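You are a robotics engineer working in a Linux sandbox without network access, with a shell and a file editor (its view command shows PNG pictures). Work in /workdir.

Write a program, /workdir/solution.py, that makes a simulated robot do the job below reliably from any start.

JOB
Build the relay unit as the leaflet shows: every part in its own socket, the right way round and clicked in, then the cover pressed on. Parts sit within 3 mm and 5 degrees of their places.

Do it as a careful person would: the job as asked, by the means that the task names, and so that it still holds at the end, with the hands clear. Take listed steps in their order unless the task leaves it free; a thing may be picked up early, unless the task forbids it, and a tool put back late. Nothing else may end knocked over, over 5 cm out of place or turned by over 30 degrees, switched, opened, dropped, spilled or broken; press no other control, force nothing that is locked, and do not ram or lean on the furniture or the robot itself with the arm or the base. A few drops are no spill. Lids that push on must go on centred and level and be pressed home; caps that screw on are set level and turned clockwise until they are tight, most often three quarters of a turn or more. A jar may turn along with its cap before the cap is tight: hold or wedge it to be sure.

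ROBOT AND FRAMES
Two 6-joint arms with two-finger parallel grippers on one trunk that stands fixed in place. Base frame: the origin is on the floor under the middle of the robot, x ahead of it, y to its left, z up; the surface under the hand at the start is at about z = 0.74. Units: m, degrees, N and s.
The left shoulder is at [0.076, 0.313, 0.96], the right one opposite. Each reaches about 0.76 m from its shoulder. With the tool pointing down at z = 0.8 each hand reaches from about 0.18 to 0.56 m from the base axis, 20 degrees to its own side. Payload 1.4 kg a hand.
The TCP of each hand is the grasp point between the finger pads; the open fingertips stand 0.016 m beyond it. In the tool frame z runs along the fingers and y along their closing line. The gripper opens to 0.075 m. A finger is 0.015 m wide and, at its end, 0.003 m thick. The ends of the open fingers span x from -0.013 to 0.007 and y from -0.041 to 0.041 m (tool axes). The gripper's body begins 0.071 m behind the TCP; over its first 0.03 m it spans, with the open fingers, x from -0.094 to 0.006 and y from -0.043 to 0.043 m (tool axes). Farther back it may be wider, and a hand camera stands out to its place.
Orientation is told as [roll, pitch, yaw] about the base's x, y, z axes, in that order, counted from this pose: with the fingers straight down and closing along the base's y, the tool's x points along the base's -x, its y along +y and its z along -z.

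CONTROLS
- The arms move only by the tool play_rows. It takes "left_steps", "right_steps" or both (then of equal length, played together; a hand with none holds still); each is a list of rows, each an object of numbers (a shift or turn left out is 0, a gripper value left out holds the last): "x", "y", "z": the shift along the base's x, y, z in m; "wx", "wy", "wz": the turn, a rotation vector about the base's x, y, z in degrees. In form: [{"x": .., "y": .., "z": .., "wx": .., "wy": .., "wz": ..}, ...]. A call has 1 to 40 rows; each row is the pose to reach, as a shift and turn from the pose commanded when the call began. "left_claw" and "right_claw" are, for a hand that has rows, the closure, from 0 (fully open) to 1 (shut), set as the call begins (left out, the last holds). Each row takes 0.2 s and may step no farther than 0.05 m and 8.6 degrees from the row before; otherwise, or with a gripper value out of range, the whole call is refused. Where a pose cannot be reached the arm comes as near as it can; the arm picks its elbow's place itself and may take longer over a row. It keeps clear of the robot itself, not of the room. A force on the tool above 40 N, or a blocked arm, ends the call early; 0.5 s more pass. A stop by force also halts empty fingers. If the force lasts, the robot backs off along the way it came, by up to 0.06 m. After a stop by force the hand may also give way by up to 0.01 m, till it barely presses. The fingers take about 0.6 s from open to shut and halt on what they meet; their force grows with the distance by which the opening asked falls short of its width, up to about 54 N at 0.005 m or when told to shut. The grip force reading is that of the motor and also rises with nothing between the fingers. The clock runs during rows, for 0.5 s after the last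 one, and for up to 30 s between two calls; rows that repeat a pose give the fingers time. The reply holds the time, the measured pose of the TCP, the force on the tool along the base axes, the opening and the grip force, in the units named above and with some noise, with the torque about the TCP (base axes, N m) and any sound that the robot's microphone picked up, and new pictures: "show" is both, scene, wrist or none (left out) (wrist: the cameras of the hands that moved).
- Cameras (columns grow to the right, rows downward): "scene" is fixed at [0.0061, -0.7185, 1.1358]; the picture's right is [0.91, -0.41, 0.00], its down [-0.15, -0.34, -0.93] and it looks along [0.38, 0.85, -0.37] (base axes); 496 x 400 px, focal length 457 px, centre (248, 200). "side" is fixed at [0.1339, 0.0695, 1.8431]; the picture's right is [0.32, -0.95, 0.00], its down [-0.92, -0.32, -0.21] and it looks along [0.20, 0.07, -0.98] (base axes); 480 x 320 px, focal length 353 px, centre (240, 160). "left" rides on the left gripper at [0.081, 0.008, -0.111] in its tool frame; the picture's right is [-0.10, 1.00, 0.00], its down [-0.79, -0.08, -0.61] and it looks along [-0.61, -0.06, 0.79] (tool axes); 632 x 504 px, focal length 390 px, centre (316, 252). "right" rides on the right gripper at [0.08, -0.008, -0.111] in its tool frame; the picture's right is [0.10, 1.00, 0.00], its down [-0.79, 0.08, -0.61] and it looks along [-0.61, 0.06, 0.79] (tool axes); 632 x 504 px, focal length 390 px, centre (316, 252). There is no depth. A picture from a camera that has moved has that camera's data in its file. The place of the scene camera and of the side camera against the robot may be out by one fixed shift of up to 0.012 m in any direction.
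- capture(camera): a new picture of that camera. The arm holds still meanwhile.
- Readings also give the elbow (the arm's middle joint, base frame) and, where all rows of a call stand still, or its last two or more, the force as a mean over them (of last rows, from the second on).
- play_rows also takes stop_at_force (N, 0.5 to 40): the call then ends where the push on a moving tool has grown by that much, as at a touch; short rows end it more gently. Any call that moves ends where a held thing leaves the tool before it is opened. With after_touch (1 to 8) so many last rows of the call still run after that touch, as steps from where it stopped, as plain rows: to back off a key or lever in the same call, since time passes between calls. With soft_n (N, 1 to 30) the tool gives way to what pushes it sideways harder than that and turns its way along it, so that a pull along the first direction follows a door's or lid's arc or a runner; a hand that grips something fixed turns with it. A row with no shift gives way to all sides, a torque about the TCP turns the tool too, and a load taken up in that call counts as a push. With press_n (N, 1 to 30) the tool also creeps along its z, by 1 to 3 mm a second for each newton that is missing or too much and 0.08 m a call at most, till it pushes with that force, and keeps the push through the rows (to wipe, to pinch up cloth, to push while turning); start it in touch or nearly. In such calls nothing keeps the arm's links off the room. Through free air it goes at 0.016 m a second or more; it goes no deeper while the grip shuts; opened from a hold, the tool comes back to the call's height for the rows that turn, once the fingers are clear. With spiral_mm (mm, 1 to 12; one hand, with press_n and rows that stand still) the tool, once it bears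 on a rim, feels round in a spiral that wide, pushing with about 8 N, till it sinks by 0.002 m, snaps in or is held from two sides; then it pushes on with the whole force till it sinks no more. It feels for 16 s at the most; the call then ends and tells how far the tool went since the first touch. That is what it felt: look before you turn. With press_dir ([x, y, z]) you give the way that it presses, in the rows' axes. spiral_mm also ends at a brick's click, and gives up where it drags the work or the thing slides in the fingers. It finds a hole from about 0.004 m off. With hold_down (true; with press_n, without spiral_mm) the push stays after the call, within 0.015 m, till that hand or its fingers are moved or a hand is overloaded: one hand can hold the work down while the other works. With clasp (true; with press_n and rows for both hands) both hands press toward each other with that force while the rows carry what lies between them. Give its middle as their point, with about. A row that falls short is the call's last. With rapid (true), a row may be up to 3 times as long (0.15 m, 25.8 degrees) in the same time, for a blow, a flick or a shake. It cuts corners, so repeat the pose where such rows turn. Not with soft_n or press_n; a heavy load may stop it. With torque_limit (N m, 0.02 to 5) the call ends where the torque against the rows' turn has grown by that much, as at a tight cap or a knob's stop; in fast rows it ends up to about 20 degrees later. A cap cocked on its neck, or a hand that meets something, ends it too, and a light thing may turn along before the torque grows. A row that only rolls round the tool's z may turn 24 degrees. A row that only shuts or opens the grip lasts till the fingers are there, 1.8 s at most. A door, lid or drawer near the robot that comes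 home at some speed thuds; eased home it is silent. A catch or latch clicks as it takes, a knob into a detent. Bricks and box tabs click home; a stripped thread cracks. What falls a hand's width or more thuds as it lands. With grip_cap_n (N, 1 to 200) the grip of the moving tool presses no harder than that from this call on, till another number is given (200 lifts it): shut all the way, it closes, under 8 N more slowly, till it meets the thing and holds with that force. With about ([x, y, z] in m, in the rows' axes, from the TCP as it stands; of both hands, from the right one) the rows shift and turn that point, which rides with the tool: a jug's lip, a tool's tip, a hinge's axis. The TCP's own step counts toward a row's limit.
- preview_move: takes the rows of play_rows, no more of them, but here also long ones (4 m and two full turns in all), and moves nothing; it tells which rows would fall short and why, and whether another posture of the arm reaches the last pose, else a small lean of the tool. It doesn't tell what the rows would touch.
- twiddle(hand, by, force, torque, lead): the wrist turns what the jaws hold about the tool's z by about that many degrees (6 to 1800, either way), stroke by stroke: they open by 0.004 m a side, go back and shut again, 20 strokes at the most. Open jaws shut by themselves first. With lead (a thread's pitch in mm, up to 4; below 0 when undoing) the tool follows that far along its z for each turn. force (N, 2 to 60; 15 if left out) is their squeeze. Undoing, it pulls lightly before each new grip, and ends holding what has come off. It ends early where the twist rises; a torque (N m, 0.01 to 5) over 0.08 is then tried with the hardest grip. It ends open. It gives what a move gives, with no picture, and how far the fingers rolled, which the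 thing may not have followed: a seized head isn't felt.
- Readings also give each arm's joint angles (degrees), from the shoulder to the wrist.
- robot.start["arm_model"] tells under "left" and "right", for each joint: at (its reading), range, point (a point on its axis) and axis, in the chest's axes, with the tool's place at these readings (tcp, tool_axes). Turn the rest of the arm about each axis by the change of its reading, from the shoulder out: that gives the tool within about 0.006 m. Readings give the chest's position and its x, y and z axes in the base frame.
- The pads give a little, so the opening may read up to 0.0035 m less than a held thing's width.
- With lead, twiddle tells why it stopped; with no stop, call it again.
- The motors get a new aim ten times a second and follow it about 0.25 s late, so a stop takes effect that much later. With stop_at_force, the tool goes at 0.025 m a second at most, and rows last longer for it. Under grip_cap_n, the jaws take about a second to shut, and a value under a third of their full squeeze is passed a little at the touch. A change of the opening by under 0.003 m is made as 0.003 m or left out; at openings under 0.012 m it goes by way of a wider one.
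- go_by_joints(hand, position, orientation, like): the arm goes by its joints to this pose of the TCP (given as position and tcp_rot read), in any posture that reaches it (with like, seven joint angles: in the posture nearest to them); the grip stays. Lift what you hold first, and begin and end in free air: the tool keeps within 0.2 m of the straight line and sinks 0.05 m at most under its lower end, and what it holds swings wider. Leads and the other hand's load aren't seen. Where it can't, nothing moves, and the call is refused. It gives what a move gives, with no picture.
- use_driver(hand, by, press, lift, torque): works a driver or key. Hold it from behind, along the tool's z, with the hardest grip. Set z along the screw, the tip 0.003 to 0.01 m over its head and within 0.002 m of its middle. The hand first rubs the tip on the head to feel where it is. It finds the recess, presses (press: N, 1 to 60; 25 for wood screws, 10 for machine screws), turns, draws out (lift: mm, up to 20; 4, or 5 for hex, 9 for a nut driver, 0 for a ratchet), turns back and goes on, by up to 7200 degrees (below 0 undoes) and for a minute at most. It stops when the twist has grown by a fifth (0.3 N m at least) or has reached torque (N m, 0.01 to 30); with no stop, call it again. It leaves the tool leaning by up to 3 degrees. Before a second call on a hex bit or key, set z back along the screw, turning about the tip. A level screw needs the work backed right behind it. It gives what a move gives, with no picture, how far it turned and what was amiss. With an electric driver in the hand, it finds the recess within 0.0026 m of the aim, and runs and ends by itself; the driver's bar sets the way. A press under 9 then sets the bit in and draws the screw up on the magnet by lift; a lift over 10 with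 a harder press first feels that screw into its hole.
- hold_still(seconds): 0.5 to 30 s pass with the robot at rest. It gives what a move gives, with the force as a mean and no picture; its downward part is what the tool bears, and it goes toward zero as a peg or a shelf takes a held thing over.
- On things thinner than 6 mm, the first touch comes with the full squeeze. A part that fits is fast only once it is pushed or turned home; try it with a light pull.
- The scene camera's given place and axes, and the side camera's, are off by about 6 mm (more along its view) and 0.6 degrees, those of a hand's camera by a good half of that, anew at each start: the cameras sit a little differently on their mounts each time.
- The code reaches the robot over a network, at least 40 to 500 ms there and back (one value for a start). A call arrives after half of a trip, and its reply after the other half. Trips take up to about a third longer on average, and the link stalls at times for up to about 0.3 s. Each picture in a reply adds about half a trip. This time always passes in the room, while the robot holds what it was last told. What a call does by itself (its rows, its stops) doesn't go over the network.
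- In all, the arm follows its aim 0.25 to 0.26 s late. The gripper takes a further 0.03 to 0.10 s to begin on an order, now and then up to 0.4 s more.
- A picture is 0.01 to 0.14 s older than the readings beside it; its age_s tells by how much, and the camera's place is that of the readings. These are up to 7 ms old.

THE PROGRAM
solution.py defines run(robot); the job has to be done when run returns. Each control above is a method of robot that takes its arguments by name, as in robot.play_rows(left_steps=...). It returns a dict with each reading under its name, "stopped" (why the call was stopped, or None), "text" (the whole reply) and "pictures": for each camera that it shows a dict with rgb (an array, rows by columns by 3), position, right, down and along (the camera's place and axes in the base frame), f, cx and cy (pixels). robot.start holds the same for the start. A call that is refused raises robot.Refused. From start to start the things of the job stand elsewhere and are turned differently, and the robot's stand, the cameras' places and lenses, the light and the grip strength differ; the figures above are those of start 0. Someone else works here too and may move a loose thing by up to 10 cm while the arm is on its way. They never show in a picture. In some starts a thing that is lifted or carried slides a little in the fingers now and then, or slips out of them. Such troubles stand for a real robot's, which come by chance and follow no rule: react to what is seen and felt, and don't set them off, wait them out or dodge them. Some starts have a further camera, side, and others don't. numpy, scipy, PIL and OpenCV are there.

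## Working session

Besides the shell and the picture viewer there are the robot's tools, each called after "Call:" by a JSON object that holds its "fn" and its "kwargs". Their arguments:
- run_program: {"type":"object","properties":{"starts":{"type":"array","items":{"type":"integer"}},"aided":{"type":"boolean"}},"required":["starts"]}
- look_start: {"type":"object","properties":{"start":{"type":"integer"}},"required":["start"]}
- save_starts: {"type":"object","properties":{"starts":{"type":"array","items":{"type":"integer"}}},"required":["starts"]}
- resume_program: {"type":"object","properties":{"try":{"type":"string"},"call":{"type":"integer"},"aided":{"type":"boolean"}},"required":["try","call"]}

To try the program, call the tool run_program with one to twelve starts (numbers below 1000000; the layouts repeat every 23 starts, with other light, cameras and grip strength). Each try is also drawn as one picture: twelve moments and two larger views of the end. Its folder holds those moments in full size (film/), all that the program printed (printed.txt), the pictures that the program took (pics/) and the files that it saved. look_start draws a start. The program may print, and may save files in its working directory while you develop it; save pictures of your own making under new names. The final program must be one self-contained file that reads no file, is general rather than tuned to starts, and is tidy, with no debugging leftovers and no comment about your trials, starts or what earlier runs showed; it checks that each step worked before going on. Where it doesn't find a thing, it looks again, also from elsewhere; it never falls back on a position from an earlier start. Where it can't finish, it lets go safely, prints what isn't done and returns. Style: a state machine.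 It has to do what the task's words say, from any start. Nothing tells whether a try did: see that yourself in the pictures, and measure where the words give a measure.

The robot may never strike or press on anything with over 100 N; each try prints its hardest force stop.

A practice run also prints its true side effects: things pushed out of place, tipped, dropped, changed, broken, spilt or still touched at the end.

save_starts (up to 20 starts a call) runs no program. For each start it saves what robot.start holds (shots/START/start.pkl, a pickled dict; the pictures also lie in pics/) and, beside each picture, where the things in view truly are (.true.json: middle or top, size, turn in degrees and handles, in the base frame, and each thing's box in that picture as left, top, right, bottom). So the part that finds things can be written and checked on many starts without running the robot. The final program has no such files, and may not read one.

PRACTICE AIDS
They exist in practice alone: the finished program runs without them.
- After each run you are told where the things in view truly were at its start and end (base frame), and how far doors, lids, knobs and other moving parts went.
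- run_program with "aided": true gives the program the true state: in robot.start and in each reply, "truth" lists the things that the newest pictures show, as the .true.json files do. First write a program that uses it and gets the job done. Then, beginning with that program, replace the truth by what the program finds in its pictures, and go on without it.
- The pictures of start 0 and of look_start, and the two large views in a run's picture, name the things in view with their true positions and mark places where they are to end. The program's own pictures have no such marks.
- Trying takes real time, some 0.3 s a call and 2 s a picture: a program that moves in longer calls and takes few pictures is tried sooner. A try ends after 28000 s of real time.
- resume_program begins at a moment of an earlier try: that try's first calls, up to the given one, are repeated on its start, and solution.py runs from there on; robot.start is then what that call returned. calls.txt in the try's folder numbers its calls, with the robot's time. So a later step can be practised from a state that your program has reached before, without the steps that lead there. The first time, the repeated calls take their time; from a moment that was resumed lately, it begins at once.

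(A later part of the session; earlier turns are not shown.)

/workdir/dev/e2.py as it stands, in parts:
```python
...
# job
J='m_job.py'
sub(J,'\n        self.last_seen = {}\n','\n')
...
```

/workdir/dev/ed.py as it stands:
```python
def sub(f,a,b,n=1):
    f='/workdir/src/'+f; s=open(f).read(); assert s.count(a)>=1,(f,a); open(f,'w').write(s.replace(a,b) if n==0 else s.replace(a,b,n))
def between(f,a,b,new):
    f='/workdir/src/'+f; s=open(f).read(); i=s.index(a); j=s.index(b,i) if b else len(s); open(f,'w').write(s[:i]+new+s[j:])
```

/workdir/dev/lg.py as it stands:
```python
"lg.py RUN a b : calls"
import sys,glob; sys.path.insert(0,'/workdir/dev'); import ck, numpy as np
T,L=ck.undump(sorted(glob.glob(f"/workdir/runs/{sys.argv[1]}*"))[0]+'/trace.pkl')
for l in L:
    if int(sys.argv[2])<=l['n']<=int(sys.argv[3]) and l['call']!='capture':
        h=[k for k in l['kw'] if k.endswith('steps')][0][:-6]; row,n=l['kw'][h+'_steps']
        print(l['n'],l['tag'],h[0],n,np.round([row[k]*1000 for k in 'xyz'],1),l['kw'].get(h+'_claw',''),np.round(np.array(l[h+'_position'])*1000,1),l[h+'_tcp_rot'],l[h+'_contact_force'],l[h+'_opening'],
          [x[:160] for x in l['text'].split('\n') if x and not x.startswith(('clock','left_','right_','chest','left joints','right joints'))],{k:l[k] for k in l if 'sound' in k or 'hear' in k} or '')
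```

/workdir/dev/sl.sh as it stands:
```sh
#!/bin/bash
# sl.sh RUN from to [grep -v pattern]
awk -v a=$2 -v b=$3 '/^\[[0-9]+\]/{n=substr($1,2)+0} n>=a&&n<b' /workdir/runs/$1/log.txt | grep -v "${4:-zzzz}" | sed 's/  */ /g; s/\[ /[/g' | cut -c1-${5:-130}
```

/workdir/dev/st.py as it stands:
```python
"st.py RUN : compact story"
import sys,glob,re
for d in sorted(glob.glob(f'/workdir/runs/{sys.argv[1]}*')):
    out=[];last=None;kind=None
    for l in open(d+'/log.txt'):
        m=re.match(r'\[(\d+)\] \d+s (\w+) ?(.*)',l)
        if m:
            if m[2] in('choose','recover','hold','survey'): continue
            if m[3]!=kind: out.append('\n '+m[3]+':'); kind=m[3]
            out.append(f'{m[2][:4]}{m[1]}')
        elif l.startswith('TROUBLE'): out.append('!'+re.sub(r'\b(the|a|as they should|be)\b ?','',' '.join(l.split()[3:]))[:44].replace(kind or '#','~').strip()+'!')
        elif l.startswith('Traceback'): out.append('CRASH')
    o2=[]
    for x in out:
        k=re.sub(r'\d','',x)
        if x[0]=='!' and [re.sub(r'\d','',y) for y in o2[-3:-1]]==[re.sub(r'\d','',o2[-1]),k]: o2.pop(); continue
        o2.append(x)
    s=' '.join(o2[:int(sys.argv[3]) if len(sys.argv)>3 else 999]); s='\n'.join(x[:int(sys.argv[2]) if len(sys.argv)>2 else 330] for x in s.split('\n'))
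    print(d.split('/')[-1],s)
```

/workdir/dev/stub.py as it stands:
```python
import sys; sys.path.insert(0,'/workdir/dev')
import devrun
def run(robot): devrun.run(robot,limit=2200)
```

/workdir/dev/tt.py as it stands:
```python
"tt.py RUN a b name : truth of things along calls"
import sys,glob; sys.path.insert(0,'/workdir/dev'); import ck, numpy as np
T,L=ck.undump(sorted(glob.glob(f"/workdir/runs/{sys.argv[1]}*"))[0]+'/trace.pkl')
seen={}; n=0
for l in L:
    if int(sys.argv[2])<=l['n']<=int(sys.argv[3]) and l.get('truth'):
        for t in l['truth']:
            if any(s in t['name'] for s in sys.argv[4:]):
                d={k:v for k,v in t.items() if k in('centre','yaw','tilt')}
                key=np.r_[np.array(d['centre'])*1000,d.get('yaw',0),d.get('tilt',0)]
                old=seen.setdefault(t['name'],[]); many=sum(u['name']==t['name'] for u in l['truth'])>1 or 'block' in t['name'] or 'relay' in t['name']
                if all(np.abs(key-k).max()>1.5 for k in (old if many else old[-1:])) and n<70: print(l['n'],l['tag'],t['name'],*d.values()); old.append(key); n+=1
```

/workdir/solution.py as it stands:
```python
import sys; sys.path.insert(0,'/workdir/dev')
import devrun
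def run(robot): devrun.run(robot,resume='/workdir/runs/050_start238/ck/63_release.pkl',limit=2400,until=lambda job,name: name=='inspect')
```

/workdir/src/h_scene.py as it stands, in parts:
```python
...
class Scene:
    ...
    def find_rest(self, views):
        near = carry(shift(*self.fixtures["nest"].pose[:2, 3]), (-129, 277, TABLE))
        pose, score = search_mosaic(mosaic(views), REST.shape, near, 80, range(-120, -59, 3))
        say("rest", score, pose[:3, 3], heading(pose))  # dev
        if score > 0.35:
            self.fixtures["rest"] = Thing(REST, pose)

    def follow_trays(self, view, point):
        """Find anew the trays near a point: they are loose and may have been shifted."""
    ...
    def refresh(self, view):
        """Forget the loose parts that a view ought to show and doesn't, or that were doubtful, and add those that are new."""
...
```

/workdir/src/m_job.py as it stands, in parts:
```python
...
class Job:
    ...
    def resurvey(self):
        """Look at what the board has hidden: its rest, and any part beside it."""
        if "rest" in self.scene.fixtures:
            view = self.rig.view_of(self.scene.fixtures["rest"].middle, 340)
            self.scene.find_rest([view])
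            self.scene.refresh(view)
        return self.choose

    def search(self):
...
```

View /workdir/view/a.png

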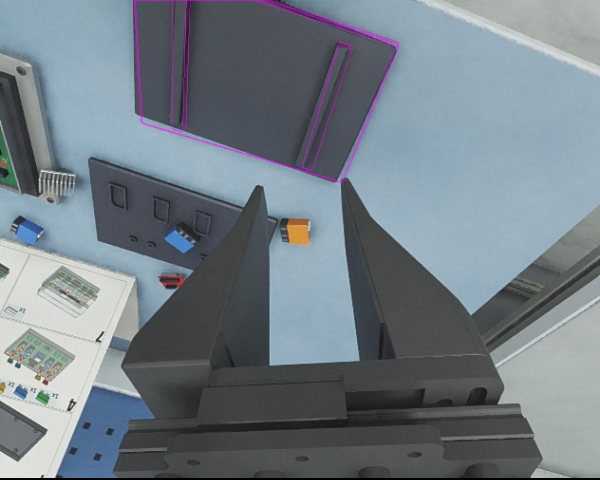

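```bash
cd /workdir/dev; cat > /tmp/e.py <<'EOF'
from ed import *
sub('m_job.py', '''            self.scene.find_rest([view])
            self.scene.refresh(view)
''', '''            self.scene.find_rest([view])
            self.scene.follow_trays(view, self.scene.fixtures["rest"].middle)
            self.scene.refresh(view)
''')
EOF
PYTHONPATH=. python /tmp/e.py; cd ..; cp dev/stub.py solution.py; cp -r src old/src_052; python dev/build.py /tmp/b.py; df -h /workdir | tail -1
```

```text
/tmp/b.py 3053 lines; longest 134
/dev/vda        252G   22G   61G  26% /
```

Call:
{"fn": "run_program", "kwargs": {"starts": [231,233,235,239,242,244,246,248,250,251,252,260], "aided": true}}

```text
start 231: the program ran to its end; ended at 1841 s after 835 calls; force stops 0; side effects: none; picture: runs/052_start231/film.png
truly, at the start (base frame, m): relay board middle [0.343, 0.224, 0.769], turned -97.0 degrees; orange relay middle [0.404, 0.448, 0.746], turned 36.0 degrees; red fuse middle [0.582, -0.049, 0.742], turned -61.0 degrees; terminal block middle [0.577, -0.273, 0.748], turned -138.0 degrees; blue relay middle [0.498, 0.286, 0.763], turned -94.0 degrees; yellow fuse middle [0.489, -0.355, 0.75], turned -113.0 degrees; terminal block middle [0.433, -0.249, 0.755], turned -74.0 degrees; blue relay middle [0.536, 0.236, 0.754], turned 93.0 degrees; blue fuse middle [0.476, -0.154, 0.747], turned 52.0 degrees; terminal block middle [0.329, -0.071, 0.748], turned 83.0 degrees; orange relay middle [0.501, 0.334, 0.763], turned -94.0 degrees; green fuse middle [0.572, 0.055, 0.742], turned -80.0 degrees; terminal block middle [0.573, -0.317, 0.747], turned -44.0 degrees; radio module middle [0.57, 0.32, 0.756], turned 79.0 degrees; heat sink middle [0.57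, 0.156, 0.75], turned 109.0 degrees; clear cover middle [0.304, -0.269, 0.763], turned -115.0 degrees
truly, at the end (base frame, m): relay board middle [0.433, 0.001, 0.775], turned -90.0 degrees; orange relay middle [0.433, -0.071, 0.78], turned -90.0 degrees; red fuse middle [0.472, 0.073, 0.775], turned 90.0 degrees; terminal block middle [0.391, -0.071, 0.775], turned -90.0 degrees; blue relay middle [0.433, 0.042, 0.78], turned -90.0 degrees; yellow fuse middle [0.472, 0.042, 0.775], turned 89.0 degrees; terminal block middle [0.391, 0.073, 0.775], turned -91.0 degrees; blue relay middle [0.433, -0.04, 0.78], turned -90.0 degrees; blue fuse middle [0.472, -0.04, 0.775], turned 90.0 degrees; terminal block middle [0.391, 0.042, 0.775], turned -90.0 degrees; orange relay middle [0.433, 0.073, 0.78], turned -90.0 degrees; green fuse middle [0.472, -0.071, 0.775], turned 90.0 degrees; terminal block middle [0.391, -0.04, 0.775], turned -90.0 degrees; radio module middle [0.472, 0.001, 0.773], turned -91.0 degrees; heat sink middle [0.392, 0.001, 0.775], turned 90.0 degrees; clear cover middle [0.433, 0.0, 0.787], turned -90.0 degrees
calls 835 troubles 1 left 0 1900s

start 233: the program ran to its end; ended at 2194 s after 1055 calls; force stops 0; side effects: none; picture: runs/052_start233/film.png
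truly, at the start (base frame, m): relay board middle [0.265, 0.336, 0.769], turned 94.0 degrees; orange relay middle [0.416, 0.473, 0.753], turned -173.0 degrees; red fuse middle [0.349, -0.029, 0.747], turned 48.0 degrees; terminal block middle [0.313, 0.174, 0.747], turned -17.0 degrees; blue relay middle [0.514, 0.346, 0.754], turned -177.0 degrees; yellow fuse middle [0.553, -0.3, 0.75], turned 126.0 degrees; terminal block middle [0.463, -0.058, 0.747], turned -170.0 degrees; blue relay middle [0.493, 0.288, 0.754], turned -35.0 degrees; blue fuse middle [0.511, -0.243, 0.75], turned -66.0 degrees; terminal block middle [0.627, -0.233, 0.747], turned -22.0 degrees; orange relay middle [0.428, 0.419, 0.754], turned 174.0 degrees; green fuse middle [0.654, -0.181, 0.742], turned -144.0 degrees; terminal block middle [0.576, 0.062, 0.747], turned 124.0 degrees; radio module middle [0.555, 0.433, 0.756], turned -11.0 degrees; heat sink middle [0.483, 0.496, 0.754], turned 107.0 degrees; clear cover middle [0.327, -0.183, 0.763], turned 114.0 degrees
truly, at the end (base frame, m): relay board middle [0.433, 0.1, 0.775], turned -90.0 degrees; orange relay middle [0.433, 0.028, 0.78], turned -90.0 degrees; red fuse middle [0.471, 0.172, 0.775], turned 90.0 degrees; terminal block middle [0.39, 0.172, 0.775], turned -89.0 degrees; blue relay middle [0.433, 0.059, 0.78], turned -90.0 degrees; yellow fuse middle [0.472, 0.141, 0.775], turned -90.0 degrees; terminal block middle [0.391, 0.028, 0.775], turned -90.0 degrees; blue relay middle [0.433, 0.141, 0.78], turned -90.0 degrees; blue fuse middle [0.472, 0.059, 0.775], turned 90.0 degrees; terminal block middle [0.391, 0.141, 0.775], turned -90.0 degrees; orange relay middle [0.432, 0.172, 0.78], turned -89.0 degrees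; green fuse middle [0.472, 0.028, 0.775], turned 90.0 degrees; terminal block middle [0.391, 0.059, 0.775], turned -90.0 degrees; radio module middle [0.472, 0.1, 0.773], turned -90.0 degrees; heat sink middle [0.392, 0.1, 0.775], turned 90.0 degrees; clear cover middle [0.433, 0.1, 0.787], turned 90.0 degrees
calls 1055 troubles 2 left 0 2443s

start 235: the program ran to its end; ended at 1661 s after 940 calls; force stops 0; side effects: none; picture: runs/052_start235/film.png
truly, at the start (base frame, m): relay board middle [0.335, 0.208, 0.769], turned -74.0 degrees; orange relay middle [0.484, 0.343, 0.752], turned 85.0 degrees; red fuse middle [0.351, -0.159, 0.742], turned 127.0 degrees; terminal block middle [0.601, -0.092, 0.747], turned -107.0 degrees; blue relay middle [0.461, 0.207, 0.752], turned 175.0 degrees; yellow fuse middle [0.306, -0.144, 0.742], turned -47.0 degrees; terminal block middle [0.638, -0.063, 0.747], turned -30.0 degrees; blue relay middle [0.538, 0.109, 0.751], turned -88.0 degrees; blue fuse middle [0.538, -0.348, 0.75], turned 85.0 degrees; terminal block middle [0.713, -0.294, 0.747], turned 102.0 degrees; orange relay middle [0.51, 0.252, 0.763], turned -94.0 degrees; green fuse middle [0.611, -0.488, 0.742], turned -154.0 degrees; terminal block middle [0.426, -0.194, 0.747], turned -21.0 degrees; radio module middle [0.581, 0.135, 0.756], turned -100.0 degrees; heat sink middle [0.664, 0.252, 0.75], turned -99.0 degrees; clear cover middle [0.359, -0.432, 0.763], turned 0.0 degrees
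truly, at the end (base frame, m): relay board middle [0.482, -0.051, 0.775], turned -90.0 degrees; orange relay middle [0.482, -0.123, 0.78], turned -90.0 degrees; red fuse middle [0.521, 0.021, 0.775], turned 89.0 degrees; terminal block middle [0.44, 0.021, 0.775], turned -90.0 degrees; blue relay middle [0.482, -0.01, 0.78], turned -90.0 degrees; yellow fuse middle [0.521, -0.01, 0.775], turned 90.0 degrees; terminal block middle [0.44, -0.092, 0.775], turned -90.0 degrees; blue relay middle [0.482, -0.092, 0.78], turned -90.0 degrees; blue fuse middle [0.521, -0.092, 0.775], turned 90.0 degrees; terminal block middle [0.44, -0.123, 0.775], turned -90.0 degrees; orange relay middle [0.482, 0.021, 0.78], turned -90.0 degrees; green fuse middle [0.521, -0.123, 0.775], turned -90.0 degrees; terminal block middle [0.44, -0.01, 0.775], turned -90.0 degrees; radio module middle [0.521, -0.051, 0.773], turned -90.0 degrees; heat sink middle [0.441, -0.051, 0.775], turned -91.0 degrees; clear cover middle [0.483, -0.05, 0.787], turned 90.0 degrees
calls 940 troubles 0 left 0 2016s

start 239: the program ran to its end; ended at 2697 s after 1456 calls; force stops 3, the hardest at 46 N; side effects: none; picture: runs/052_start239/film.png
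truly, at the start (base frame, m): relay board middle [0.36, 0.32, 0.766], turned 175.0 degrees; orange relay middle [0.756, 0.422, 0.746], turned 103.0 degrees; red fuse middle [0.747, -0.31, 0.742], turned 60.0 degrees; terminal block middle [0.357, -0.067, 0.747], turned 33.0 degrees; blue relay middle [0.612, 0.296, 0.754], turned 166.0 degrees; yellow fuse middle [0.396, -0.13, 0.742], turned 127.0 degrees; terminal block middle [0.545, -0.253, 0.755], turned 90.0 degrees; blue relay middle [0.639, 0.219, 0.754], turned -158.0 degrees; blue fuse middle [0.702, -0.244, 0.742], turned 72.0 degrees; terminal block middle [0.673, -0.348, 0.747], turned 169.0 degrees; orange relay middle [0.516, 0.323, 0.751], turned 161.0 degrees; green fuse middle [0.534, -0.173, 0.75], turned -134.0 degrees; terminal block middle [0.521, -0.095, 0.748], turned 170.0 degrees; radio module middle [0.687, 0.337, 0.748], turned -170.0 degrees; heat sink middle [0.362, 0.15, 0.75], turned 163.0 degrees; clear cover middle [0.383, -0.301, 0.763], turned -79.0 degrees
truly, at the end (base frame, m): relay board middle [0.532, 0.051, 0.775], turned -90.0 degrees; orange relay middle [0.532, -0.021, 0.78], turned -90.0 degrees; red fuse middle [0.571, 0.123, 0.775], turned 90.0 degrees; terminal block middle [0.49, 0.123, 0.775], turned -90.0 degrees; blue relay middle [0.532, 0.092, 0.78], turned -90.0 degrees; yellow fuse middle [0.571, 0.092, 0.775], turned -90.0 degrees; terminal block middle [0.49, 0.01, 0.775], turned -90.0 degrees; blue relay middle [0.532, 0.01, 0.78], turned -90.0 degrees; blue fuse middle [0.571, 0.01, 0.775], turned -88.0 degrees; terminal block middle [0.49, -0.021, 0.775], turned -90.0 degrees; orange relay middle [0.532, 0.123, 0.78], turned -89.0 degrees; green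 fuse middle [0.571, -0.021, 0.775], turned -91.0 degrees; terminal block middle [0.49, 0.092, 0.775], turned -90.0 degrees; radio module middle [0.571, 0.051, 0.773], turned -89.0 degrees; heat sink middle [0.491, 0.051, 0.775], turned 89.0 degrees; clear cover middle [0.532, 0.05, 0.787], turned 90.0 degrees
calls 1456 troubles 7 left 0 2740s

start 242: the program ran to its end; ended at 1593 s after 912 calls; force stops 0; side effects: none; picture: runs/052_start242/film.png
truly, at the start (base frame, m): relay board middle [0.247, 0.501, 0.768], turned 117.0 degrees; orange relay middle [0.518, 0.605, 0.746], turned 86.0 degrees; red fuse middle [0.545, -0.283, 0.742], turned -104.0 degrees; terminal block middle [0.411, -0.287, 0.747], turned -76.0 degrees; blue relay middle [0.557, 0.413, 0.754], turned -34.0 degrees; yellow fuse middle [0.325, -0.264, 0.742], turned -80.0 degrees; terminal block middle [0.616, -0.145, 0.747], turned 139.0 degrees; blue relay middle [0.317, 0.255, 0.746], turned 168.0 degrees; blue fuse middle [0.508, -0.034, 0.75], turned -106.0 degrees; orange relay middle [0.465, 0.556, 0.746], turned 42.0 degrees; green fuse middle [0.303, 0.124, 0.742], turned 65.0 degrees; terminal block middle [0.456, 0.018, 0.747], turned 168.0 degrees; radio module middle [0.433, 0.47, 0.756], turned 157.0 degrees; heat sink middle [0.619, 0.459, 0.75], turned 49.0 degrees; clear cover middle [0.325, -0.126, 0.763], turned -87.0 degrees; board rest middle [0.303, 0.465, 0.748], turned -78.0 degrees
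truly, at the end (base frame, m): relay board middle [0.433, 0.15, 0.775], turned -90.0 degrees; orange relay middle [0.433, 0.078, 0.78], turned -90.0 degrees; blue relay middle [0.433, 0.109, 0.78], turned -91.0 degrees; yellow fuse middle [0.472, 0.191, 0.775], turned 90.0 degrees; terminal block middle [0.391, 0.191, 0.775], turned -91.0 degrees; blue relay middle [0.433, 0.191, 0.78], turned -90.0 degrees; blue fuse middle [0.472, 0.109, 0.775], turned 89.0 degrees; terminal block middle [0.391, 0.078, 0.775], turned -90.0 degrees; orange relay middle [0.434, 0.222, 0.78], turned -90.0 degrees; terminal block middle [0.391, 0.109, 0.775], turned -90.0 degrees; radio module middle [0.472, 0.15, 0.773], turned -91.0 degrees; heat sink middle [0.392, 0.15, 0.775], turned -90.0 degrees; clear cover middle [0.433, 0.15, 0.787], turned -90.0 degrees; board rest middle [0.303, 0.465, 0.748], turned -78.0 degrees; relay holder middle [0.498, 0.415, 0.746], turned -90.0 degrees; relay unit housing middle [0.433, 0.15, 0.76], turned -90.0 degrees
calls 912 troubles 0 left 0 1833s

start 244: the program ran to its end; ended at 2468 s after 1304 calls; force stops 0; side effects: none; picture: runs/052_start244/film.png
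truly, at the start (base frame, m): relay board middle [0.31, 0.359, 0.769], turned -98.0 degrees; orange relay middle [0.563, 0.464, 0.754], turned 89.0 degrees; red fuse middle [0.466, -0.263, 0.742], turned -158.0 degrees; terminal block middle [0.71, -0.225, 0.747], turned 45.0 degrees; blue relay middle [0.468, 0.333, 0.753], turned 179.0 degrees; yellow fuse middle [0.301, 0.077, 0.742], turned 109.0 degrees; terminal block middle [0.359, -0.032, 0.747], turned -127.0 degrees; blue relay middle [0.462, 0.29, 0.752], turned 179.0 degrees; blue fuse middle [0.676, -0.331, 0.742], turned -16.0 degrees; terminal block middle [0.642, -0.06, 0.747], turned -36.0 degrees; orange relay middle [0.478, 0.409, 0.754], turned -171.0 degrees; green fuse middle [0.377, 0.09, 0.742], turned -130.0 degrees; terminal block middle [0.636, -0.02, 0.747], turned 159.0 degrees; radio module middle [0.608, 0.213, 0.748], turned -65.0 degrees; heat sink middle [0.32, 0.144, 0.75], turned -96.0 degrees; clear cover middle [0.367, -0.142, 0.763], turned -178.0 degrees
truly, at the end (base frame, m): relay board middle [0.482, 0.05, 0.775], turned -90.0 degrees; orange relay middle [0.483, -0.022, 0.78], turned -90.0 degrees; terminal block middle [0.441, -0.022, 0.775], turned -90.0 degrees; blue relay middle [0.482, 0.091, 0.781], turned -90.0 degrees; yellow fuse middle [0.521, 0.091, 0.775], turned 90.0 degrees; terminal block middle [0.44, 0.122, 0.775], turned -90.0 degrees; blue relay middle [0.482, 0.009, 0.78], turned -89.0 degrees; blue fuse middle [0.521, 0.009, 0.775], turned 90.0 degrees; terminal block middle [0.44, 0.091, 0.775], turned -90.0 degrees; orange relay middle [0.482, 0.122, 0.78], turned -90.0 degrees; terminal block middle [0.44, 0.009, 0.775], turned -91.0 degrees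; radio module middle [0.521, 0.05, 0.773], turned -90.0 degrees; heat sink middle [0.441, 0.05, 0.775], turned -90.0 degrees; clear cover middle [0.483, 0.05, 0.787], turned 90.0 degrees; board rest middle [0.347, 0.327, 0.748], turned -87.0 degrees; relay holder middle [0.538, 0.356, 0.746], turned -91.0 degrees
calls 1304 troubles 5 left 0 2428s

start 246: the program ran to its end; ended at 1830 s after 855 calls; force stops 0; side effects: none; picture: runs/052_start246/film.png
truly, at the start (base frame, m): relay board middle [0.339, 0.363, 0.769], turned 2.0 degrees; orange relay middle [0.561, 0.374, 0.754], turned 90.0 degrees; red fuse middle [0.756, -0.333, 0.742], turned 178.0 degrees; terminal block middle [0.449, -0.415, 0.747], turned -71.0 degrees; blue relay middle [0.553, 0.25, 0.754], turned 131.0 degrees; yellow fuse middle [0.452, -0.344, 0.748], turned -95.0 degrees; terminal block middle [0.513, -0.381, 0.748], turned 157.0 degrees; blue relay middle [0.481, 0.217, 0.754], turned -172.0 degrees; blue fuse middle [0.474, -0.237, 0.75], turned 16.0 degrees; terminal block middle [0.371, -0.053, 0.747], turned 110.0 degrees; orange relay middle [0.504, 0.288, 0.763], turned -83.0 degrees; green fuse middle [0.365, 0.047, 0.742], turned 118.0 degrees; terminal block middle [0.618, -0.421, 0.747], turned 55.0 degrees; radio module middle [0.65, 0.033, 0.748], turned 114.0 degrees; heat sink middle [0.654, 0.189, 0.75], turned -98.0 degrees; clear cover middle [0.344, -0.22, 0.763], turned 84.0 degrees
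truly, at the end (base frame, m): relay board middle [0.482, -0.001, 0.775], turned -90.0 degrees; orange relay middle [0.482, -0.073, 0.78], turned -90.0 degrees; red fuse middle [0.521, 0.071, 0.775], turned -90.0 degrees; blue relay middle [0.482, -0.042, 0.78], turned -89.0 degrees; yellow fuse middle [0.521, 0.04, 0.775], turned -90.0 degrees; terminal block middle [0.44, -0.042, 0.775], turned -90.0 degrees; blue relay middle [0.482, 0.04, 0.78], turned -90.0 degrees; blue fuse middle [0.521, -0.042, 0.775], turned 90.0 degrees; terminal block middle [0.44, 0.04, 0.775], turned -90.0 degrees; orange relay middle [0.482, 0.071, 0.781], turned -90.0 degrees; green fuse middle [0.521, -0.073, 0.775], turned 90.0 degrees; terminal block middle [0.44, -0.073, 0.775], turned -91.0 degrees; radio module middle [0.521, -0.001, 0.773], turned -90.0 degrees; heat sink middle [0.441, -0.001, 0.775], turned -91.0 degrees; clear cover middle [0.483, 0.0, 0.787], turned 90.0 degrees; board rest middle [0.363, 0.299, 0.748], turned -89.0 degrees
calls 855 troubles 0 left 0 1920s

start 248: the program ran to its end; ended at 1941 s after 1043 calls; force stops 0; side effects: none; picture: runs/052_start248/film.png
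truly, at the start (base frame, m): relay board middle [0.341, 0.274, 0.769], turned 91.0 degrees; orange relay middle [0.608, 0.343, 0.751], turned 72.0 degrees; red fuse middle [0.383, -0.243, 0.742], turned -25.0 degrees; terminal block middle [0.452, -0.49, 0.747], turned 84.0 degrees; blue relay middle [0.524, 0.202, 0.754], turned 14.0 degrees; yellow fuse middle [0.533, -0.413, 0.75], turned -30.0 degrees; terminal block middle [0.451, -0.278, 0.755], turned 77.0 degrees; blue relay middle [0.542, 0.141, 0.754], turned -37.0 degrees; blue fuse middle [0.638, -0.342, 0.742], turned -21.0 degrees; terminal block middle [0.316, -0.022, 0.747], turned 113.0 degrees; orange relay middle [0.571, 0.244, 0.754], turned 55.0 degrees; green fuse middle [0.514, -0.505, 0.742], turned 61.0 degrees; terminal block middle [0.593, -0.293, 0.747], turned -162.0 degrees; radio module middle [0.367, 0.102, 0.748], turned -1.0 degrees; heat sink middle [0.314, -0.072, 0.75], turned -52.0 degrees; clear cover middle [0.32, -0.413, 0.763], turned 73.0 degrees
truly, at the end (base frame, m): relay board middle [0.433, -0.049, 0.775], turned -90.0 degrees; orange relay middle [0.433, -0.121, 0.78], turned -90.0 degrees; red fuse middle [0.472, 0.023, 0.775], turned 89.0 degrees; terminal block middle [0.391, -0.121, 0.775], turned -90.0 degrees; blue relay middle [0.433, -0.008, 0.78], turned -89.0 degrees; yellow fuse middle [0.472, -0.008, 0.775], turned -90.0 degrees; terminal block middle [0.391, -0.008, 0.775], turned -90.0 degrees; blue relay middle [0.433, -0.09, 0.78], turned -90.0 degrees; blue fuse middle [0.472, -0.09, 0.775], turned 90.0 degrees; terminal block middle [0.391, 0.023, 0.775], turned -90.0 degrees; orange relay middle [0.433, 0.023, 0.78], turned -90.0 degrees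; green fuse middle [0.472, -0.121, 0.775], turned -90.0 degrees; terminal block middle [0.391, -0.09, 0.775], turned -90.0 degrees; radio module middle [0.472, -0.049, 0.773], turned -90.0 degrees; heat sink middle [0.392, -0.049, 0.775], turned 90.0 degrees; clear cover middle [0.433, -0.05, 0.787], turned 90.0 degrees
calls 1043 troubles 3 left 0 2155s

start 250: the program ran to its end; ended at 2066 s after 1092 calls; force stops 0; side effects: none; picture: runs/052_start250/film.png
truly, at the start (base frame, m): relay board middle [0.253, 0.359, 0.769], turned -99.0 degrees; orange relay middle [0.52, 0.49, 0.754], turned 81.0 degrees; red fuse middle [0.587, 0.103, 0.742], turned 36.0 degrees; terminal block middle [0.59, 0.175, 0.747], turned -87.0 degrees; blue relay middle [0.512, 0.4, 0.754], turned 25.0 degrees; yellow fuse middle [0.686, -0.215, 0.742], turned -5.0 degrees; terminal block middle [0.599, 0.059, 0.747], turned 23.0 degrees; blue relay middle [0.564, 0.317, 0.754], turned -69.0 degrees; blue fuse middle [0.558, -0.14, 0.75], turned -95.0 degrees; terminal block middle [0.236, -0.167, 0.747], turned 102.0 degrees; orange relay middle [0.423, 0.461, 0.752], turned -172.0 degrees; green fuse middle [0.545, 0.105, 0.742], turned 50.0 degrees; terminal block middle [0.417, -0.236, 0.748], turned 119.0 degrees; radio module middle [0.563, 0.411, 0.756], turned -89.0 degrees; heat sink middle [0.581, 0.254, 0.75], turned 136.0 degrees; clear cover middle [0.329, -0.124, 0.763], turned -92.0 degrees
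truly, at the end (base frame, m): relay board middle [0.432, 0.15, 0.775], turned -90.0 degrees; orange relay middle [0.432, 0.222, 0.78], turned -90.0 degrees; red fuse middle [0.471, 0.222, 0.775], turned -90.0 degrees; terminal block middle [0.39, 0.191, 0.775], turned -90.0 degrees; blue relay middle [0.432, 0.191, 0.78], turned -90.0 degrees; yellow fuse middle [0.471, 0.191, 0.775], turned -90.0 degrees; terminal block middle [0.39, 0.109, 0.775], turned -89.0 degrees; blue relay middle [0.432, 0.109, 0.78], turned -89.0 degrees; blue fuse middle [0.471, 0.109, 0.775], turned -90.0 degrees; terminal block middle [0.39, 0.078, 0.775], turned -90.0 degrees; orange relay middle [0.432, 0.078, 0.78], turned -90.0 degrees; green fuse middle [0.471, 0.078, 0.775], turned 90.0 degrees; terminal block middle [0.39, 0.222, 0.775], turned -90.0 degrees; radio module middle [0.471, 0.15, 0.773], turned -90.0 degrees; heat sink middle [0.391, 0.15, 0.775], turned 90.0 degrees; clear cover middle [0.433, 0.15, 0.787], turned -90.0 degrees
calls 1092 troubles 0 left 0 2308s

start 251: the program ran to its end; ended at 1595 s after 887 calls; force stops 0; side effects: none; picture: runs/052_start251/film.png
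truly, at the start (base frame, m): relay board middle [0.279, 0.212, 0.769], turned -83.0 degrees; orange relay middle [0.549, 0.31, 0.754], turned -21.0 degrees; red fuse middle [0.298, -0.053, 0.742], turned -149.0 degrees; terminal block middle [0.595, -0.056, 0.747], turned -53.0 degrees; blue relay middle [0.47, 0.191, 0.763], turned -90.0 degrees; yellow fuse middle [0.311, -0.132, 0.742], turned 133.0 degrees; terminal block middle [0.563, -0.106, 0.747], turned 106.0 degrees; blue relay middle [0.442, 0.113, 0.754], turned -110.0 degrees; blue fuse middle [0.434, -0.497, 0.742], turned -104.0 degrees; terminal block middle [0.303, -0.196, 0.747], turned 37.0 degrees; orange relay middle [0.662, 0.156, 0.746], turned 64.0 degrees; green fuse middle [0.421, -0.343, 0.75], turned -10.0 degrees; terminal block middle [0.575, -0.318, 0.748], turned -95.0 degrees; radio module middle [0.437, 0.399, 0.748], turned -66.0 degrees; heat sink middle [0.541, 0.38, 0.75], turned 10.0 degrees; clear cover middle [0.308, -0.336, 0.763], turned -89.0 degrees
truly, at the end (base frame, m): relay board middle [0.433, -0.05, 0.775], turned -90.0 degrees; orange relay middle [0.433, 0.022, 0.78], turned -90.0 degrees; red fuse middle [0.472, 0.022, 0.775], turned 90.0 degrees; terminal block middle [0.391, -0.122, 0.775], turned -91.0 degrees; blue relay middle [0.433, -0.009, 0.78], turned -90.0 degrees; yellow fuse middle [0.472, -0.009, 0.775], turned 90.0 degrees; terminal block middle [0.391, -0.091, 0.775], turned -91.0 degrees; blue relay middle [0.433, -0.091, 0.78], turned -90.0 degrees; blue fuse middle [0.472, -0.091, 0.775], turned 89.0 degrees; terminal block middle [0.391, -0.009, 0.775], turned -90.0 degrees; orange relay middle [0.433, -0.122, 0.78], turned -90.0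 degrees; green fuse middle [0.472, -0.122, 0.775], turned -90.0 degrees; terminal block middle [0.391, 0.022, 0.775], turned -90.0 degrees; radio module middle [0.472, -0.05, 0.773], turned -90.0 degrees; heat sink middle [0.392, -0.05, 0.775], turned -91.0 degrees; clear cover middle [0.433, -0.05, 0.787], turned -90.0 degrees
calls 887 troubles 2 left 0 1666s

start 252: the program ran to its end; ended at 2635 s after 1132 calls; force stops 0; side effects: none; picture: runs/052_start252/film.png
truly, at the start (base frame, m): relay board middle [0.354, 0.259, 0.769], turned -118.0 degrees; orange relay middle [0.717, 0.335, 0.746], turned 94.0 degrees; red fuse middle [0.684, -0.326, 0.742], turned -106.0 degrees; terminal block middle [0.542, -0.34, 0.755], turned -121.0 degrees; blue relay middle [0.577, 0.261, 0.754], turned 10.0 degrees; yellow fuse middle [0.609, 0.094, 0.742], turned -44.0 degrees; terminal block middle [0.453, -0.428, 0.747], turned 63.0 degrees; blue relay middle [0.622, 0.199, 0.752], turned 2.0 degrees; blue fuse middle [0.64, -0.106, 0.742], turned 5.0 degrees; terminal block middle [0.345, 0.001, 0.747], turned -138.0 degrees; orange relay middle [0.715, 0.272, 0.746], turned 94.0 degrees; green fuse middle [0.303, -0.119, 0.742], turned 53.0 degrees; terminal block middle [0.489, -0.299, 0.755], turned 56.0 degrees; radio module middle [0.63, 0.39, 0.748], turned 108.0 degrees; heat sink middle [0.62, 0.017, 0.75], turned 6.0 degrees; clear cover middle [0.355, -0.316, 0.763], turned -91.0 degrees
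truly, at the end (base frame, m): relay board middle [0.482, -0.001, 0.775], turned -90.0 degrees; orange relay middle [0.482, 0.071, 0.78], turned -91.0 degrees; red fuse middle [0.521, 0.071, 0.775], turned -90.0 degrees; terminal block middle [0.44, -0.042, 0.775], turned -90.0 degrees; blue relay middle [0.482, 0.04, 0.78], turned -90.0 degrees; yellow fuse middle [0.521, 0.04, 0.775], turned 89.0 degrees; blue relay middle [0.482, -0.042, 0.78], turned -90.0 degrees; blue fuse middle [0.521, -0.042, 0.775], turned 90.0 degrees; terminal block middle [0.44, 0.071, 0.775], turned -91.0 degrees; orange relay middle [0.482, -0.073, 0.78], turned -90.0 degrees; green fuse middle [0.521, -0.073, 0.775], turned 90.0 degrees; terminal block middle [0.44, -0.073, 0.775], turned -90.0 degrees; radio module middle [0.521, -0.001, 0.773], turned -89.0 degrees; heat sink middle [0.441, -0.001, 0.775], turned -89.0 degrees; clear cover middle [0.483, 0.0, 0.787], turned 90.0 degrees; board rest middle [0.366, 0.31, 0.748], turned -98.0 degrees
calls 1132 troubles 3 left 0 2437s

start 260: the program ran to its end; ended at 3363 s after 1502 calls; force stops 0; side effects: ru fuse holder was pushed out of place; picture: runs/052_start260/film.png
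truly, at the start (base frame, m): relay board middle [0.418, 0.469, 0.766], turned -81.0 degrees; orange relay middle [0.637, 0.463, 0.754], turned 126.0 degrees; red fuse middle [0.429, 0.104, 0.742], turned -70.0 degrees; terminal block middle [0.394, -0.061, 0.747], turned -88.0 degrees; blue relay middle [0.57, 0.341, 0.763], turned -90.0 degrees; yellow fuse middle [0.632, 0.041, 0.742], turned 111.0 degrees; terminal block middle [0.342, -0.081, 0.747], turned 46.0 degrees; blue relay middle [0.559, 0.256, 0.754], turned -90.0 degrees; blue fuse middle [0.795, -0.233, 0.742], turned -108.0 degrees; terminal block middle [0.408, -0.008, 0.747], turned 115.0 degrees; orange relay middle [0.753, 0.395, 0.746], turned 65.0 degrees; green fuse middle [0.704, -0.09, 0.742], turned -140.0 degrees; terminal block middle [0.701, 0.083, 0.747], turned 60.0 degrees; radio module middle [0.662, 0.527, 0.748], turned 53.0 degrees; heat sink middle [0.347, 0.139, 0.75], turned -84.0 degrees; clear cover middle [0.414, -0.262, 0.763], turned 81.0 degrees
truly, at the end (base frame, m): relay board middle [0.532, 0.1, 0.775], turned -90.0 degrees; orange relay middle [0.532, 0.172, 0.78], turned -90.0 degrees; red fuse middle [0.571, 0.172, 0.775], turned -90.0 degrees; terminal block middle [0.49, 0.172, 0.775], turned -90.0 degrees; blue relay middle [0.532, 0.141, 0.78], turned -90.0 degrees; yellow fuse middle [0.571, 0.141, 0.775], turned 90.0 degrees; terminal block middle [0.49, 0.141, 0.775], turned -90.0 degrees; blue relay middle [0.532, 0.059, 0.78], turned -90.0 degrees; blue fuse middle [0.571, 0.059, 0.775], turned -90.0 degrees; terminal block middle [0.49, 0.028, 0.775], turned -91.0 degrees; orange relay middle [0.532, 0.026, 0.782], turned -90.0 degrees; green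 fuse middle [0.571, 0.028, 0.775], turned -89.0 degrees; terminal block middle [0.49, 0.058, 0.775], turned -89.0 degrees; radio module middle [0.571, 0.1, 0.773], turned -90.0 degrees; heat sink middle [0.491, 0.1, 0.775], turned -90.0 degrees; clear cover middle [0.533, 0.1, 0.787], turned 90.0 degrees
hand_over: the green fuse does not look to the other hand as it should
calls 1502 troubles 5 left 0 3136s
```

```bash
cd /workdir; python dev/chk.py 052 | grep -v '^   15$'; for r in runs/052_*; do echo $r; grep -h TROUBLE $r/log.txt | cut -c1-130; done; python dev/st.py 052_start260 400; grep -n " tray " runs/052_start260/log.txt | grep -v "left tray" | cut -c1-100
```

```text
052_start231 15
052_start233 15
052_start235 15
052_start239 15
052_start242 15
052_start244
   (('relay', 41), 'good till', (1300, 'release'), 'then', (1301, 'release'), 'last', (1, 0.0, np.float64(781.0)))
052_start246
   (('relay', 72), 'good till', (312, 'push'), 'then', (313, 'release'), 'last', (1, 0.0, np.float64(781.0)))
052_start248 15
052_start250 15
052_start251 15
052_start252 15
052_start260
   (('relay', -72), 'good till', (417, 'drag'), 'then', (418, 'drag'), 'last', (9, 0.0, np.float64(782.0)))
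runs/052_start231
TROUBLE 385 pick the fingers did not close on the blue fuse as they should
runs/052_start233
TROUBLE 82 push the board did not go in
TROUBLE 1014 inspect the cover is not where it was
runs/052_start235
runs/052_start239
TROUBLE 370 drag the red fuse is not where it was
TROUBLE 757 push the blue fuse did not go in
TROUBLE 884 push the green fuse did not go in
TROUBLE 980 hand_over the right arm was stopped: stopped in row 9 (right hand): the force on the tool passed its limit at 43 N (th
TROUBLE 982 put_aside the right arm was stopped: stopped in row 8 (right hand): the force on the tool passed its limit at 46 N (th
TROUBLE 983 put_aside the right arm was stopped: stopped in row 8 (right hand): the force on the tool passed its limit at 43 N (th
TROUBLE 1000 pick the fingers did not close on the green fuse as they should
runs/052_start242
runs/052_start244
TROUBLE 69 insert the board is not where it was
TROUBLE 1070 push the heat sink did not go in
TROUBLE 1104 push the heat sink did not go in
TROUBLE 1148 push the heat sink did not go in
TROUBLE 1245 push the radio module did not go in
runs/052_start246
runs/052_start248
TROUBLE 852 push the heat sink did not go in
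TROUBLE 892 push the heat sink did not go in
TROUBLE 932 push the heat sink did not go in
runs/052_start250
runs/052_start251
TROUBLE 46 insert the left arm was stopped: stopped in row 5 (left hand): the held thing left the tool; the commanded pose is now 
TROUBLE 65 insert the left arm was stopped: stopped in row 6 (left hand): the held thing left the tool; the commanded pose is now 
runs/052_start252
TROUBLE 300 pick the fingers did not close on the orange relay as they should
TROUBLE 318 pick the fingers did not close on the orange relay as they should
TROUBLE 339 pick the fingers did not close on the orange relay as they should
runs/052_start260
TROUBLE 703 pick the fingers did not close on the green fuse as they should
TROUBLE 716 pick the fingers did not close on the green fuse as they should
TROUBLE 756 pick the fingers did not close on the green fuse as they should
    TROUBLE 778 meeting the green fuse does not look to the other hand as it should
TROUBLE 820 pick the fingers did not close on the green fuse as they should
TROUBLE 1443 inspect the cover is not where it was
052_start260 
 board: insp32 pick34 inse47 push61 rele64 
 orange relay: resu68 insp71 pick75 set_84 insp90 pick93 hand102 inse127 push139 rele142 
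 blue relay: insp145 pick147 inse156 push164 rele167 insp170 pick172 set_183 insp189 pick192 inse204 push214 rele217 
 orange relay: insp220 pick224 drag224 insp234 pick236 drag236 insp246 pick250 drag250 insp260 pick264 set_275 insp281 pick284 hand293 inse312 push322 rele325 
 red fuse: insp328 pick333 put_345 sear349 insp352 pick357 hand369 inse394 push400 rele403 
 yellow fuse: insp406 pick410 drag410 insp421 pick425 drag425 insp435 pick439 hand456 inse478 push486 rele489 
 blue fuse: insp492 pick497 drag497 insp507 insp509 pick511 drag511 insp521 insp523 pick527 drag527 insp537 pick539 put_550 sear554 insp556 pick560 hand571 inse590 push605 rele608 
 green fuse: insp611 pick614 drag614 insp624 pick628 drag628 insp638 insp640 pick644 drag644 insp654 pick658 drag658 insp668 insp670 pick676 drag676 insp686 pick689 !fingers did not close on ~! insp705 pick708 !fingers did not close on ~! insp718 pick726 put_737 sear741 insp743 pick747 !fingers did not close on ~! insp760 pick762 hand773 put_780 sear785 insp787 pick792 put_805 sear809 insp811 pick
 terminal block: insp887 pick890 hand901 inse920 push928 rele931 insp934 pick940 hand950 inse966 push972 rele975 insp978 pick984 hand998 put_1032 insp1036 pick1038 drag1038 insp1048 pick1052 drag1052 insp1062 pick1064 hand1075 inse1100 push1112 rele1115 sear1118 insp1137 sear1139 insp1151 sear1154 insp1169 insp1171 sear1174 insp1187 pick1196 hand1209 inse1228 push1238 rele1241 
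 heat sink: insp1244 pick1249 inse1261 push1271 rele1274 
 radio module: sear1277 insp1333 pick1335 inse1350 push1364 put_1372 sear1377 insp1380 pick1382 set_1395 insp1401 pick1403 inse1418 push1434 rele1437 
 cover: insp1440 !~ is not where it was! sear1443 insp1445 pick1447 hand1459 inse1478 push1492 rele1497 
 : fini1500
49:    tray rest 0.87 966 [ 1.  -0.   0.7] 0.27
443:    tray right tray 0.66 567 [-4.9  1.4  0.9] 0.55
454:    tray right tray 0.68 968 [-4.1  3.2 -0.1] 0.55
559:    tray right tray 0.76 483 [-4.   3.   0.3] 0.09
649:    tray right tray 0.74 261 [0.3 0.8 0.3] 0.25
659:    tray right tray 0.71 452 [-0.6 -2.4 -0.2] 0.15
670:    tray right tray 0.14 182 [-1.8 19.   0. ] 1.63
673:    tray right tray 0.20 472 [13.6  6.3  0.2] 10.05
684:    tray right tray 0.72 599 [-25.6   0.4   1.7] 10.44
695:    tray right tray 0.14 947 [10.3 11.1  0.9] 3.60
698:    tray right tray 0.24 761 [-16.2  -4.6  -0. ] 4.20
709:    tray right tray 0.22 1075 [-18.4  16.1   0.2] 6.77
729:    tray right tray 0.22 1163 [-0.8 16.6 -0.1] 2.13
743:    tray right tray 0.21 1165 [-4.2 15.7 -0.1] 1.06
```

```bash
cd /workdir; dev/sl.sh 052_start260 406 421 'zzz' 170; python dev/lg.py 052_start260 408 422 | cut -c1-170; dev/sl.sh 052_start260 611 690 'thing |lifted|first|review|choose|inspect|pick' 170; python dev/tt.py 052_start260 600 700 'green fuse' | cut -c1-100
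```

```text
[406] 830s choose yellow fuse
[406] 830s inspect yellow fuse
 first 90.55 0.88 [0. 1. 0.] [632.7 38.6 742.3]
 review 424.14 0.93 [0. 1. 0.]
[410] 839s pick yellow fuse
[410] 841s drag yellow fuse
 drag right tilt 42.00 [-0. -85. 0.] [0. 19.2 2.6] [28.3 76.9 40.1 26. 28.1 -102.4]
 thing yellow fuse 0.92 [1.7 -0.1 -2.2 0.8 -0.8 -0.6]
 dragged [-0.8 -0.3 0.8] [-2.7 -80. 1.3]
 lifted [-3.2 0.3 -9. ]
409 inspect l 29 [-3.7 -7.3  1.3]  [601.9  64.9 816.3] [27.5, -10.7, -118.5] [-10.8, 4.8, 1.2] 0.0129 [] 
411 drag r 1 [0. 0. 0.] 1.0 [ 281.5 -430.8  953.3] [0.5, -0.5, -30.9] [-0.2, -0.7, 0.0] 0.0 [] 
412 drag l 24 [-322.2  362.   135.5]  [280.7 424.5 949.6] [-0.8, 1.5, 28.1] [1.3, 0.8, 0.4] 0.0129 [] 
413 drag r 33 [ 348.6  482.  -162.3]  [630.1  50.4 794.5] [-42.6, -14.6, 145.8] [-2.6, -0.2, 1.0] 0.0 [] 
415 drag r 12 [ -2.9   1.6 -21.2]  [628.7  51.8 774.8] [-42.8, -14.5, 146.0] [0.3, 0.3, 1.0] 0.0 [] 
416 drag r 8 [-1.4  0.7 -2.9]  [628.1  52.3 771.6] [-42.7, -14.3, 145.9] [1.3, -0.4, 1.2] 0.0 [] 
417 drag r 8 [-0.9  0.3 -6.1]  [627.   53.9 766.3] [-42.6, -14.6, 145.4] [0.6, 0.2, 1.3] 0.0 [] 
418 drag r 16 [-20.8 -97.8 -35.3]  [624.1 -21.3 762.4] [-43.1, -14.7, 147.1] [1.4, 1.9, 4.7] 0.0 [] 
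419 drag r 5 [  0.1 -10.8   0.3]  [624.5 -31.8 762.7] [-43.3, -14.5, 147.2] [8.0, 3.6, 1.4] 0.0 [] 
420 drag r 6 [18.3 24.1 32.3]  [624.7 -28.8 764.6] [-43.8, -14.4, 147.3] [-0.8, -0.3, 0.8] 0.0 [] 
421 drag r 6 [ 0.2  2.6 37. ]  [621.5 -28.8 790.6] [-43.0, -15.0, 147.0] [-0.3, 0.3, -1.0] 0.0 [] 
422 inspect r 32 [  0.4 -25.5  -3.2]  [623.  -51.4 797.6] [31.7, 1.8, -63.9] [-0.8, 0.2, 0.2] 0.0 [] 
[611] 1173s choose green fuse
[611] 1173s inspect green fuse
 tray right tray 0.74 261 [0.3 0.8 0.3] 0.25
 first 286.39 0.88 [-0. 1. -0.] [701.5 -88.4 742.1]
[614] 1201s pick green fuse
[614] 1203s drag green fuse
 drag right tilt 42.00 [-42.5 73.6 0. ] [8.8 -15.2 1.5] [13.8 72.7 54.4 9.1 -2.7 95.6]
 thing green fuse 0.89 [0.4 -0.9 -0. 2.3 -0.8 0.2]
 dragged [-3.4 -1.6 0.9] [-36.2 49.4 -1.5]
 lifted [-0.5 -0.4 -4.8]
[624] 1214s choose green fuse
[624] 1214s inspect green fuse
 tray right tray 0.71 452 [-0.6 -2.4 -0.2] 0.15
 first 110.15 0.89 [-0. 1. -0.] [690.6 -53.9 742.3]
 review 384.34 0.82 [-0. 1. 0.]
[628] 1245s pick green fuse
[628] 1248s drag green fuse
 drag right tilt 48.00 [-82.1 22. 0. ] [15.9 -4.3 3.8] [16.7 77.6 42.3 9.6 4.4 48.4]
 thing green fuse 0.84 [-1.7 -0.8 -0.1 1. 0.1 -1.7]
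 dragged [-1.8 -0.9 1.8] [-79.9 8.8 0.4]
 lifted [-1.1 -1.3 -6.3]
[638] 1264s choose green fuse
[638] 1264s inspect green fuse
 tray right tray 0.14 182 [-1.8 19. 0. ] 1.63
[640] 1302s choose green fuse
[640] 1302s inspect green fuse
 tray right tray 0.20 472 [13.6 6.3 0.2] 10.05
 first 184.45 0.87 [-0. 1. 0.] [675.5 -45.6 742. ]
 review 363.18 0.85 [-0. 1. -0.]
[644] 1336s pick green fuse
[644] 1341s drag green fuse
 drag right tilt 44.00 [-38.6 10.4 0. ] [19. -5.1 1.5] [23.5 71.5 58.4 4.5 7.3 -94.9]
 thing green fuse 0.85 [-1.6 -0.2 -0.4 -0.6 -0.5 -0.1]
 dragged [-3. -1.1 0.7] [-39.6 1.3 -3.1]
 lifted [-0.5 -1.3 -6.2]
[654] 1355s choose green fuse
[654] 1356s inspect green fuse
 tray right tray 0.72 599 [-25.6 0.4 1.7] 10.44
 first 139.62 0.84 [-0. 1. -0.] [632.9 -45.8 742.3]
 review 417.51 0.88 [0. 1. -0.]
[658] 1391s pick green fuse
[658] 1395s drag green fuse
 drag right tilt 44.00 [-110. 0. 0.] [18.5 0. 4.1] [27.2 68.5 56.9 9.5 -8. -18.8]
 thing green fuse 0.89 [0.3 -0.9 0.8 1.3 -0.8 -0.9]
 dragged [-1.1 -1.6 0.9] [-107. -0.3 0.5]
 lifted [-2.7 -1.5 -8.6]
[668] 1404s choose green fuse
[668] 1404s inspect green fuse
 tray right tray 0.14 947 [10.3 11.1 0.9] 3.60
[670] 1443s choose green fuse
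[670] 1443s inspect green fuse
 tray right tray 0.24 761 [-16.2 -4.6 -0. ] 4.20
 first 165.36 0.89 [0. 1. 0.] [625.4 -37.5 742.4]
 review 602.46 0.85 [-0. 1. 0.]
[676] 1482s pick green fuse
[676] 1486s drag green fuse
 drag right tilt 32.00 [-110. 0. 0.] [20.3 0. 1.3] [20.9 67.3 58.9 20.1 -1.9 96.5]
 thing green fuse 0.85 [-1.3 -0.2 1.6 0.7 1.6 -1. ]
 dragged [-0.5 0.3 0.8] [-107.4 -7.5 -2.7]
 lifted [-1. -1.4 -5.5]
[686] 1498s choose green fuse
[686] 1498s inspect green fuse
 tray right tray 0.22 1075 [-18.4 16.1 0.2] 6.77
 first 224.47 0.90 [-0. 1. -0.] [517.4 -44.6 742.1]
[689] 1536s pick green fuse
 plan right hand over 14.53 tilt 15.00 grasp 1.71 18.90 0.00
 thing green fuse 0.85 [1.6 -0.8 1.9 0.5 0.8 -1.3]
 thing green fuse 0.86 [-0.9 -0.6 -0.7 0.6 -0.6 0.1]
 close in 14 [-1.5 -1.8 -4.7] 2.25 0.80
 thing green fuse 0.83 [-1.6 -0.2 -0. 0.9 -0.5 -0.9]
 close in 14 [1.4 -0.6 1.3] 1.65 0.66
 thing green fuse 0.82 [-0.6 -0.3 0.1 1.5 -0.2 -1.3]
 close in 14 [2. 0.4 4.4] 2.36 0.72
 thing green fuse 0.85 [-0.8 -0.5 0.4 0.7 0.1 -0.4]
 close in 14 [0.3 -0.6 -0.9] 0.50 0.09
 down [0.4 1.2 4.8] 2.50
 gripped 0.00 of 18.90 off [-0.5 1. -4.8 -0.2 -0.1 0.2]
TROUBLE 703 pick the fingers did not close on the green fuse as they should
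600 insert green fuse [0.704, -0.09, 0.742] -140.0 90
621 drag green fuse [0.694, -0.059, 0.742] 178.0 90
622 drag green fuse [0.693, -0.054, 0.742] 166.0 90
635 drag green fuse [0.678, -0.045, 0.742] 139.0 90
651 drag green fuse [0.643, -0.046, 0.742] 160.0 90
652 drag green fuse [0.635, -0.046, 0.742] 166.0 90
665 drag green fuse [0.625, -0.038, 0.742] 139.0 90
683 drag green fuse [0.526, -0.044, 0.743] 125.0 90
684 drag green fuse [0.519, -0.044, 0.743] 126.0 90
```

```bash
cd /workdir; python dev/tr.py 052_start260 415 422 619 626 633 640 649 656 663 raw=1 full=1 z=420 c=3
```

```text
(no output)
```

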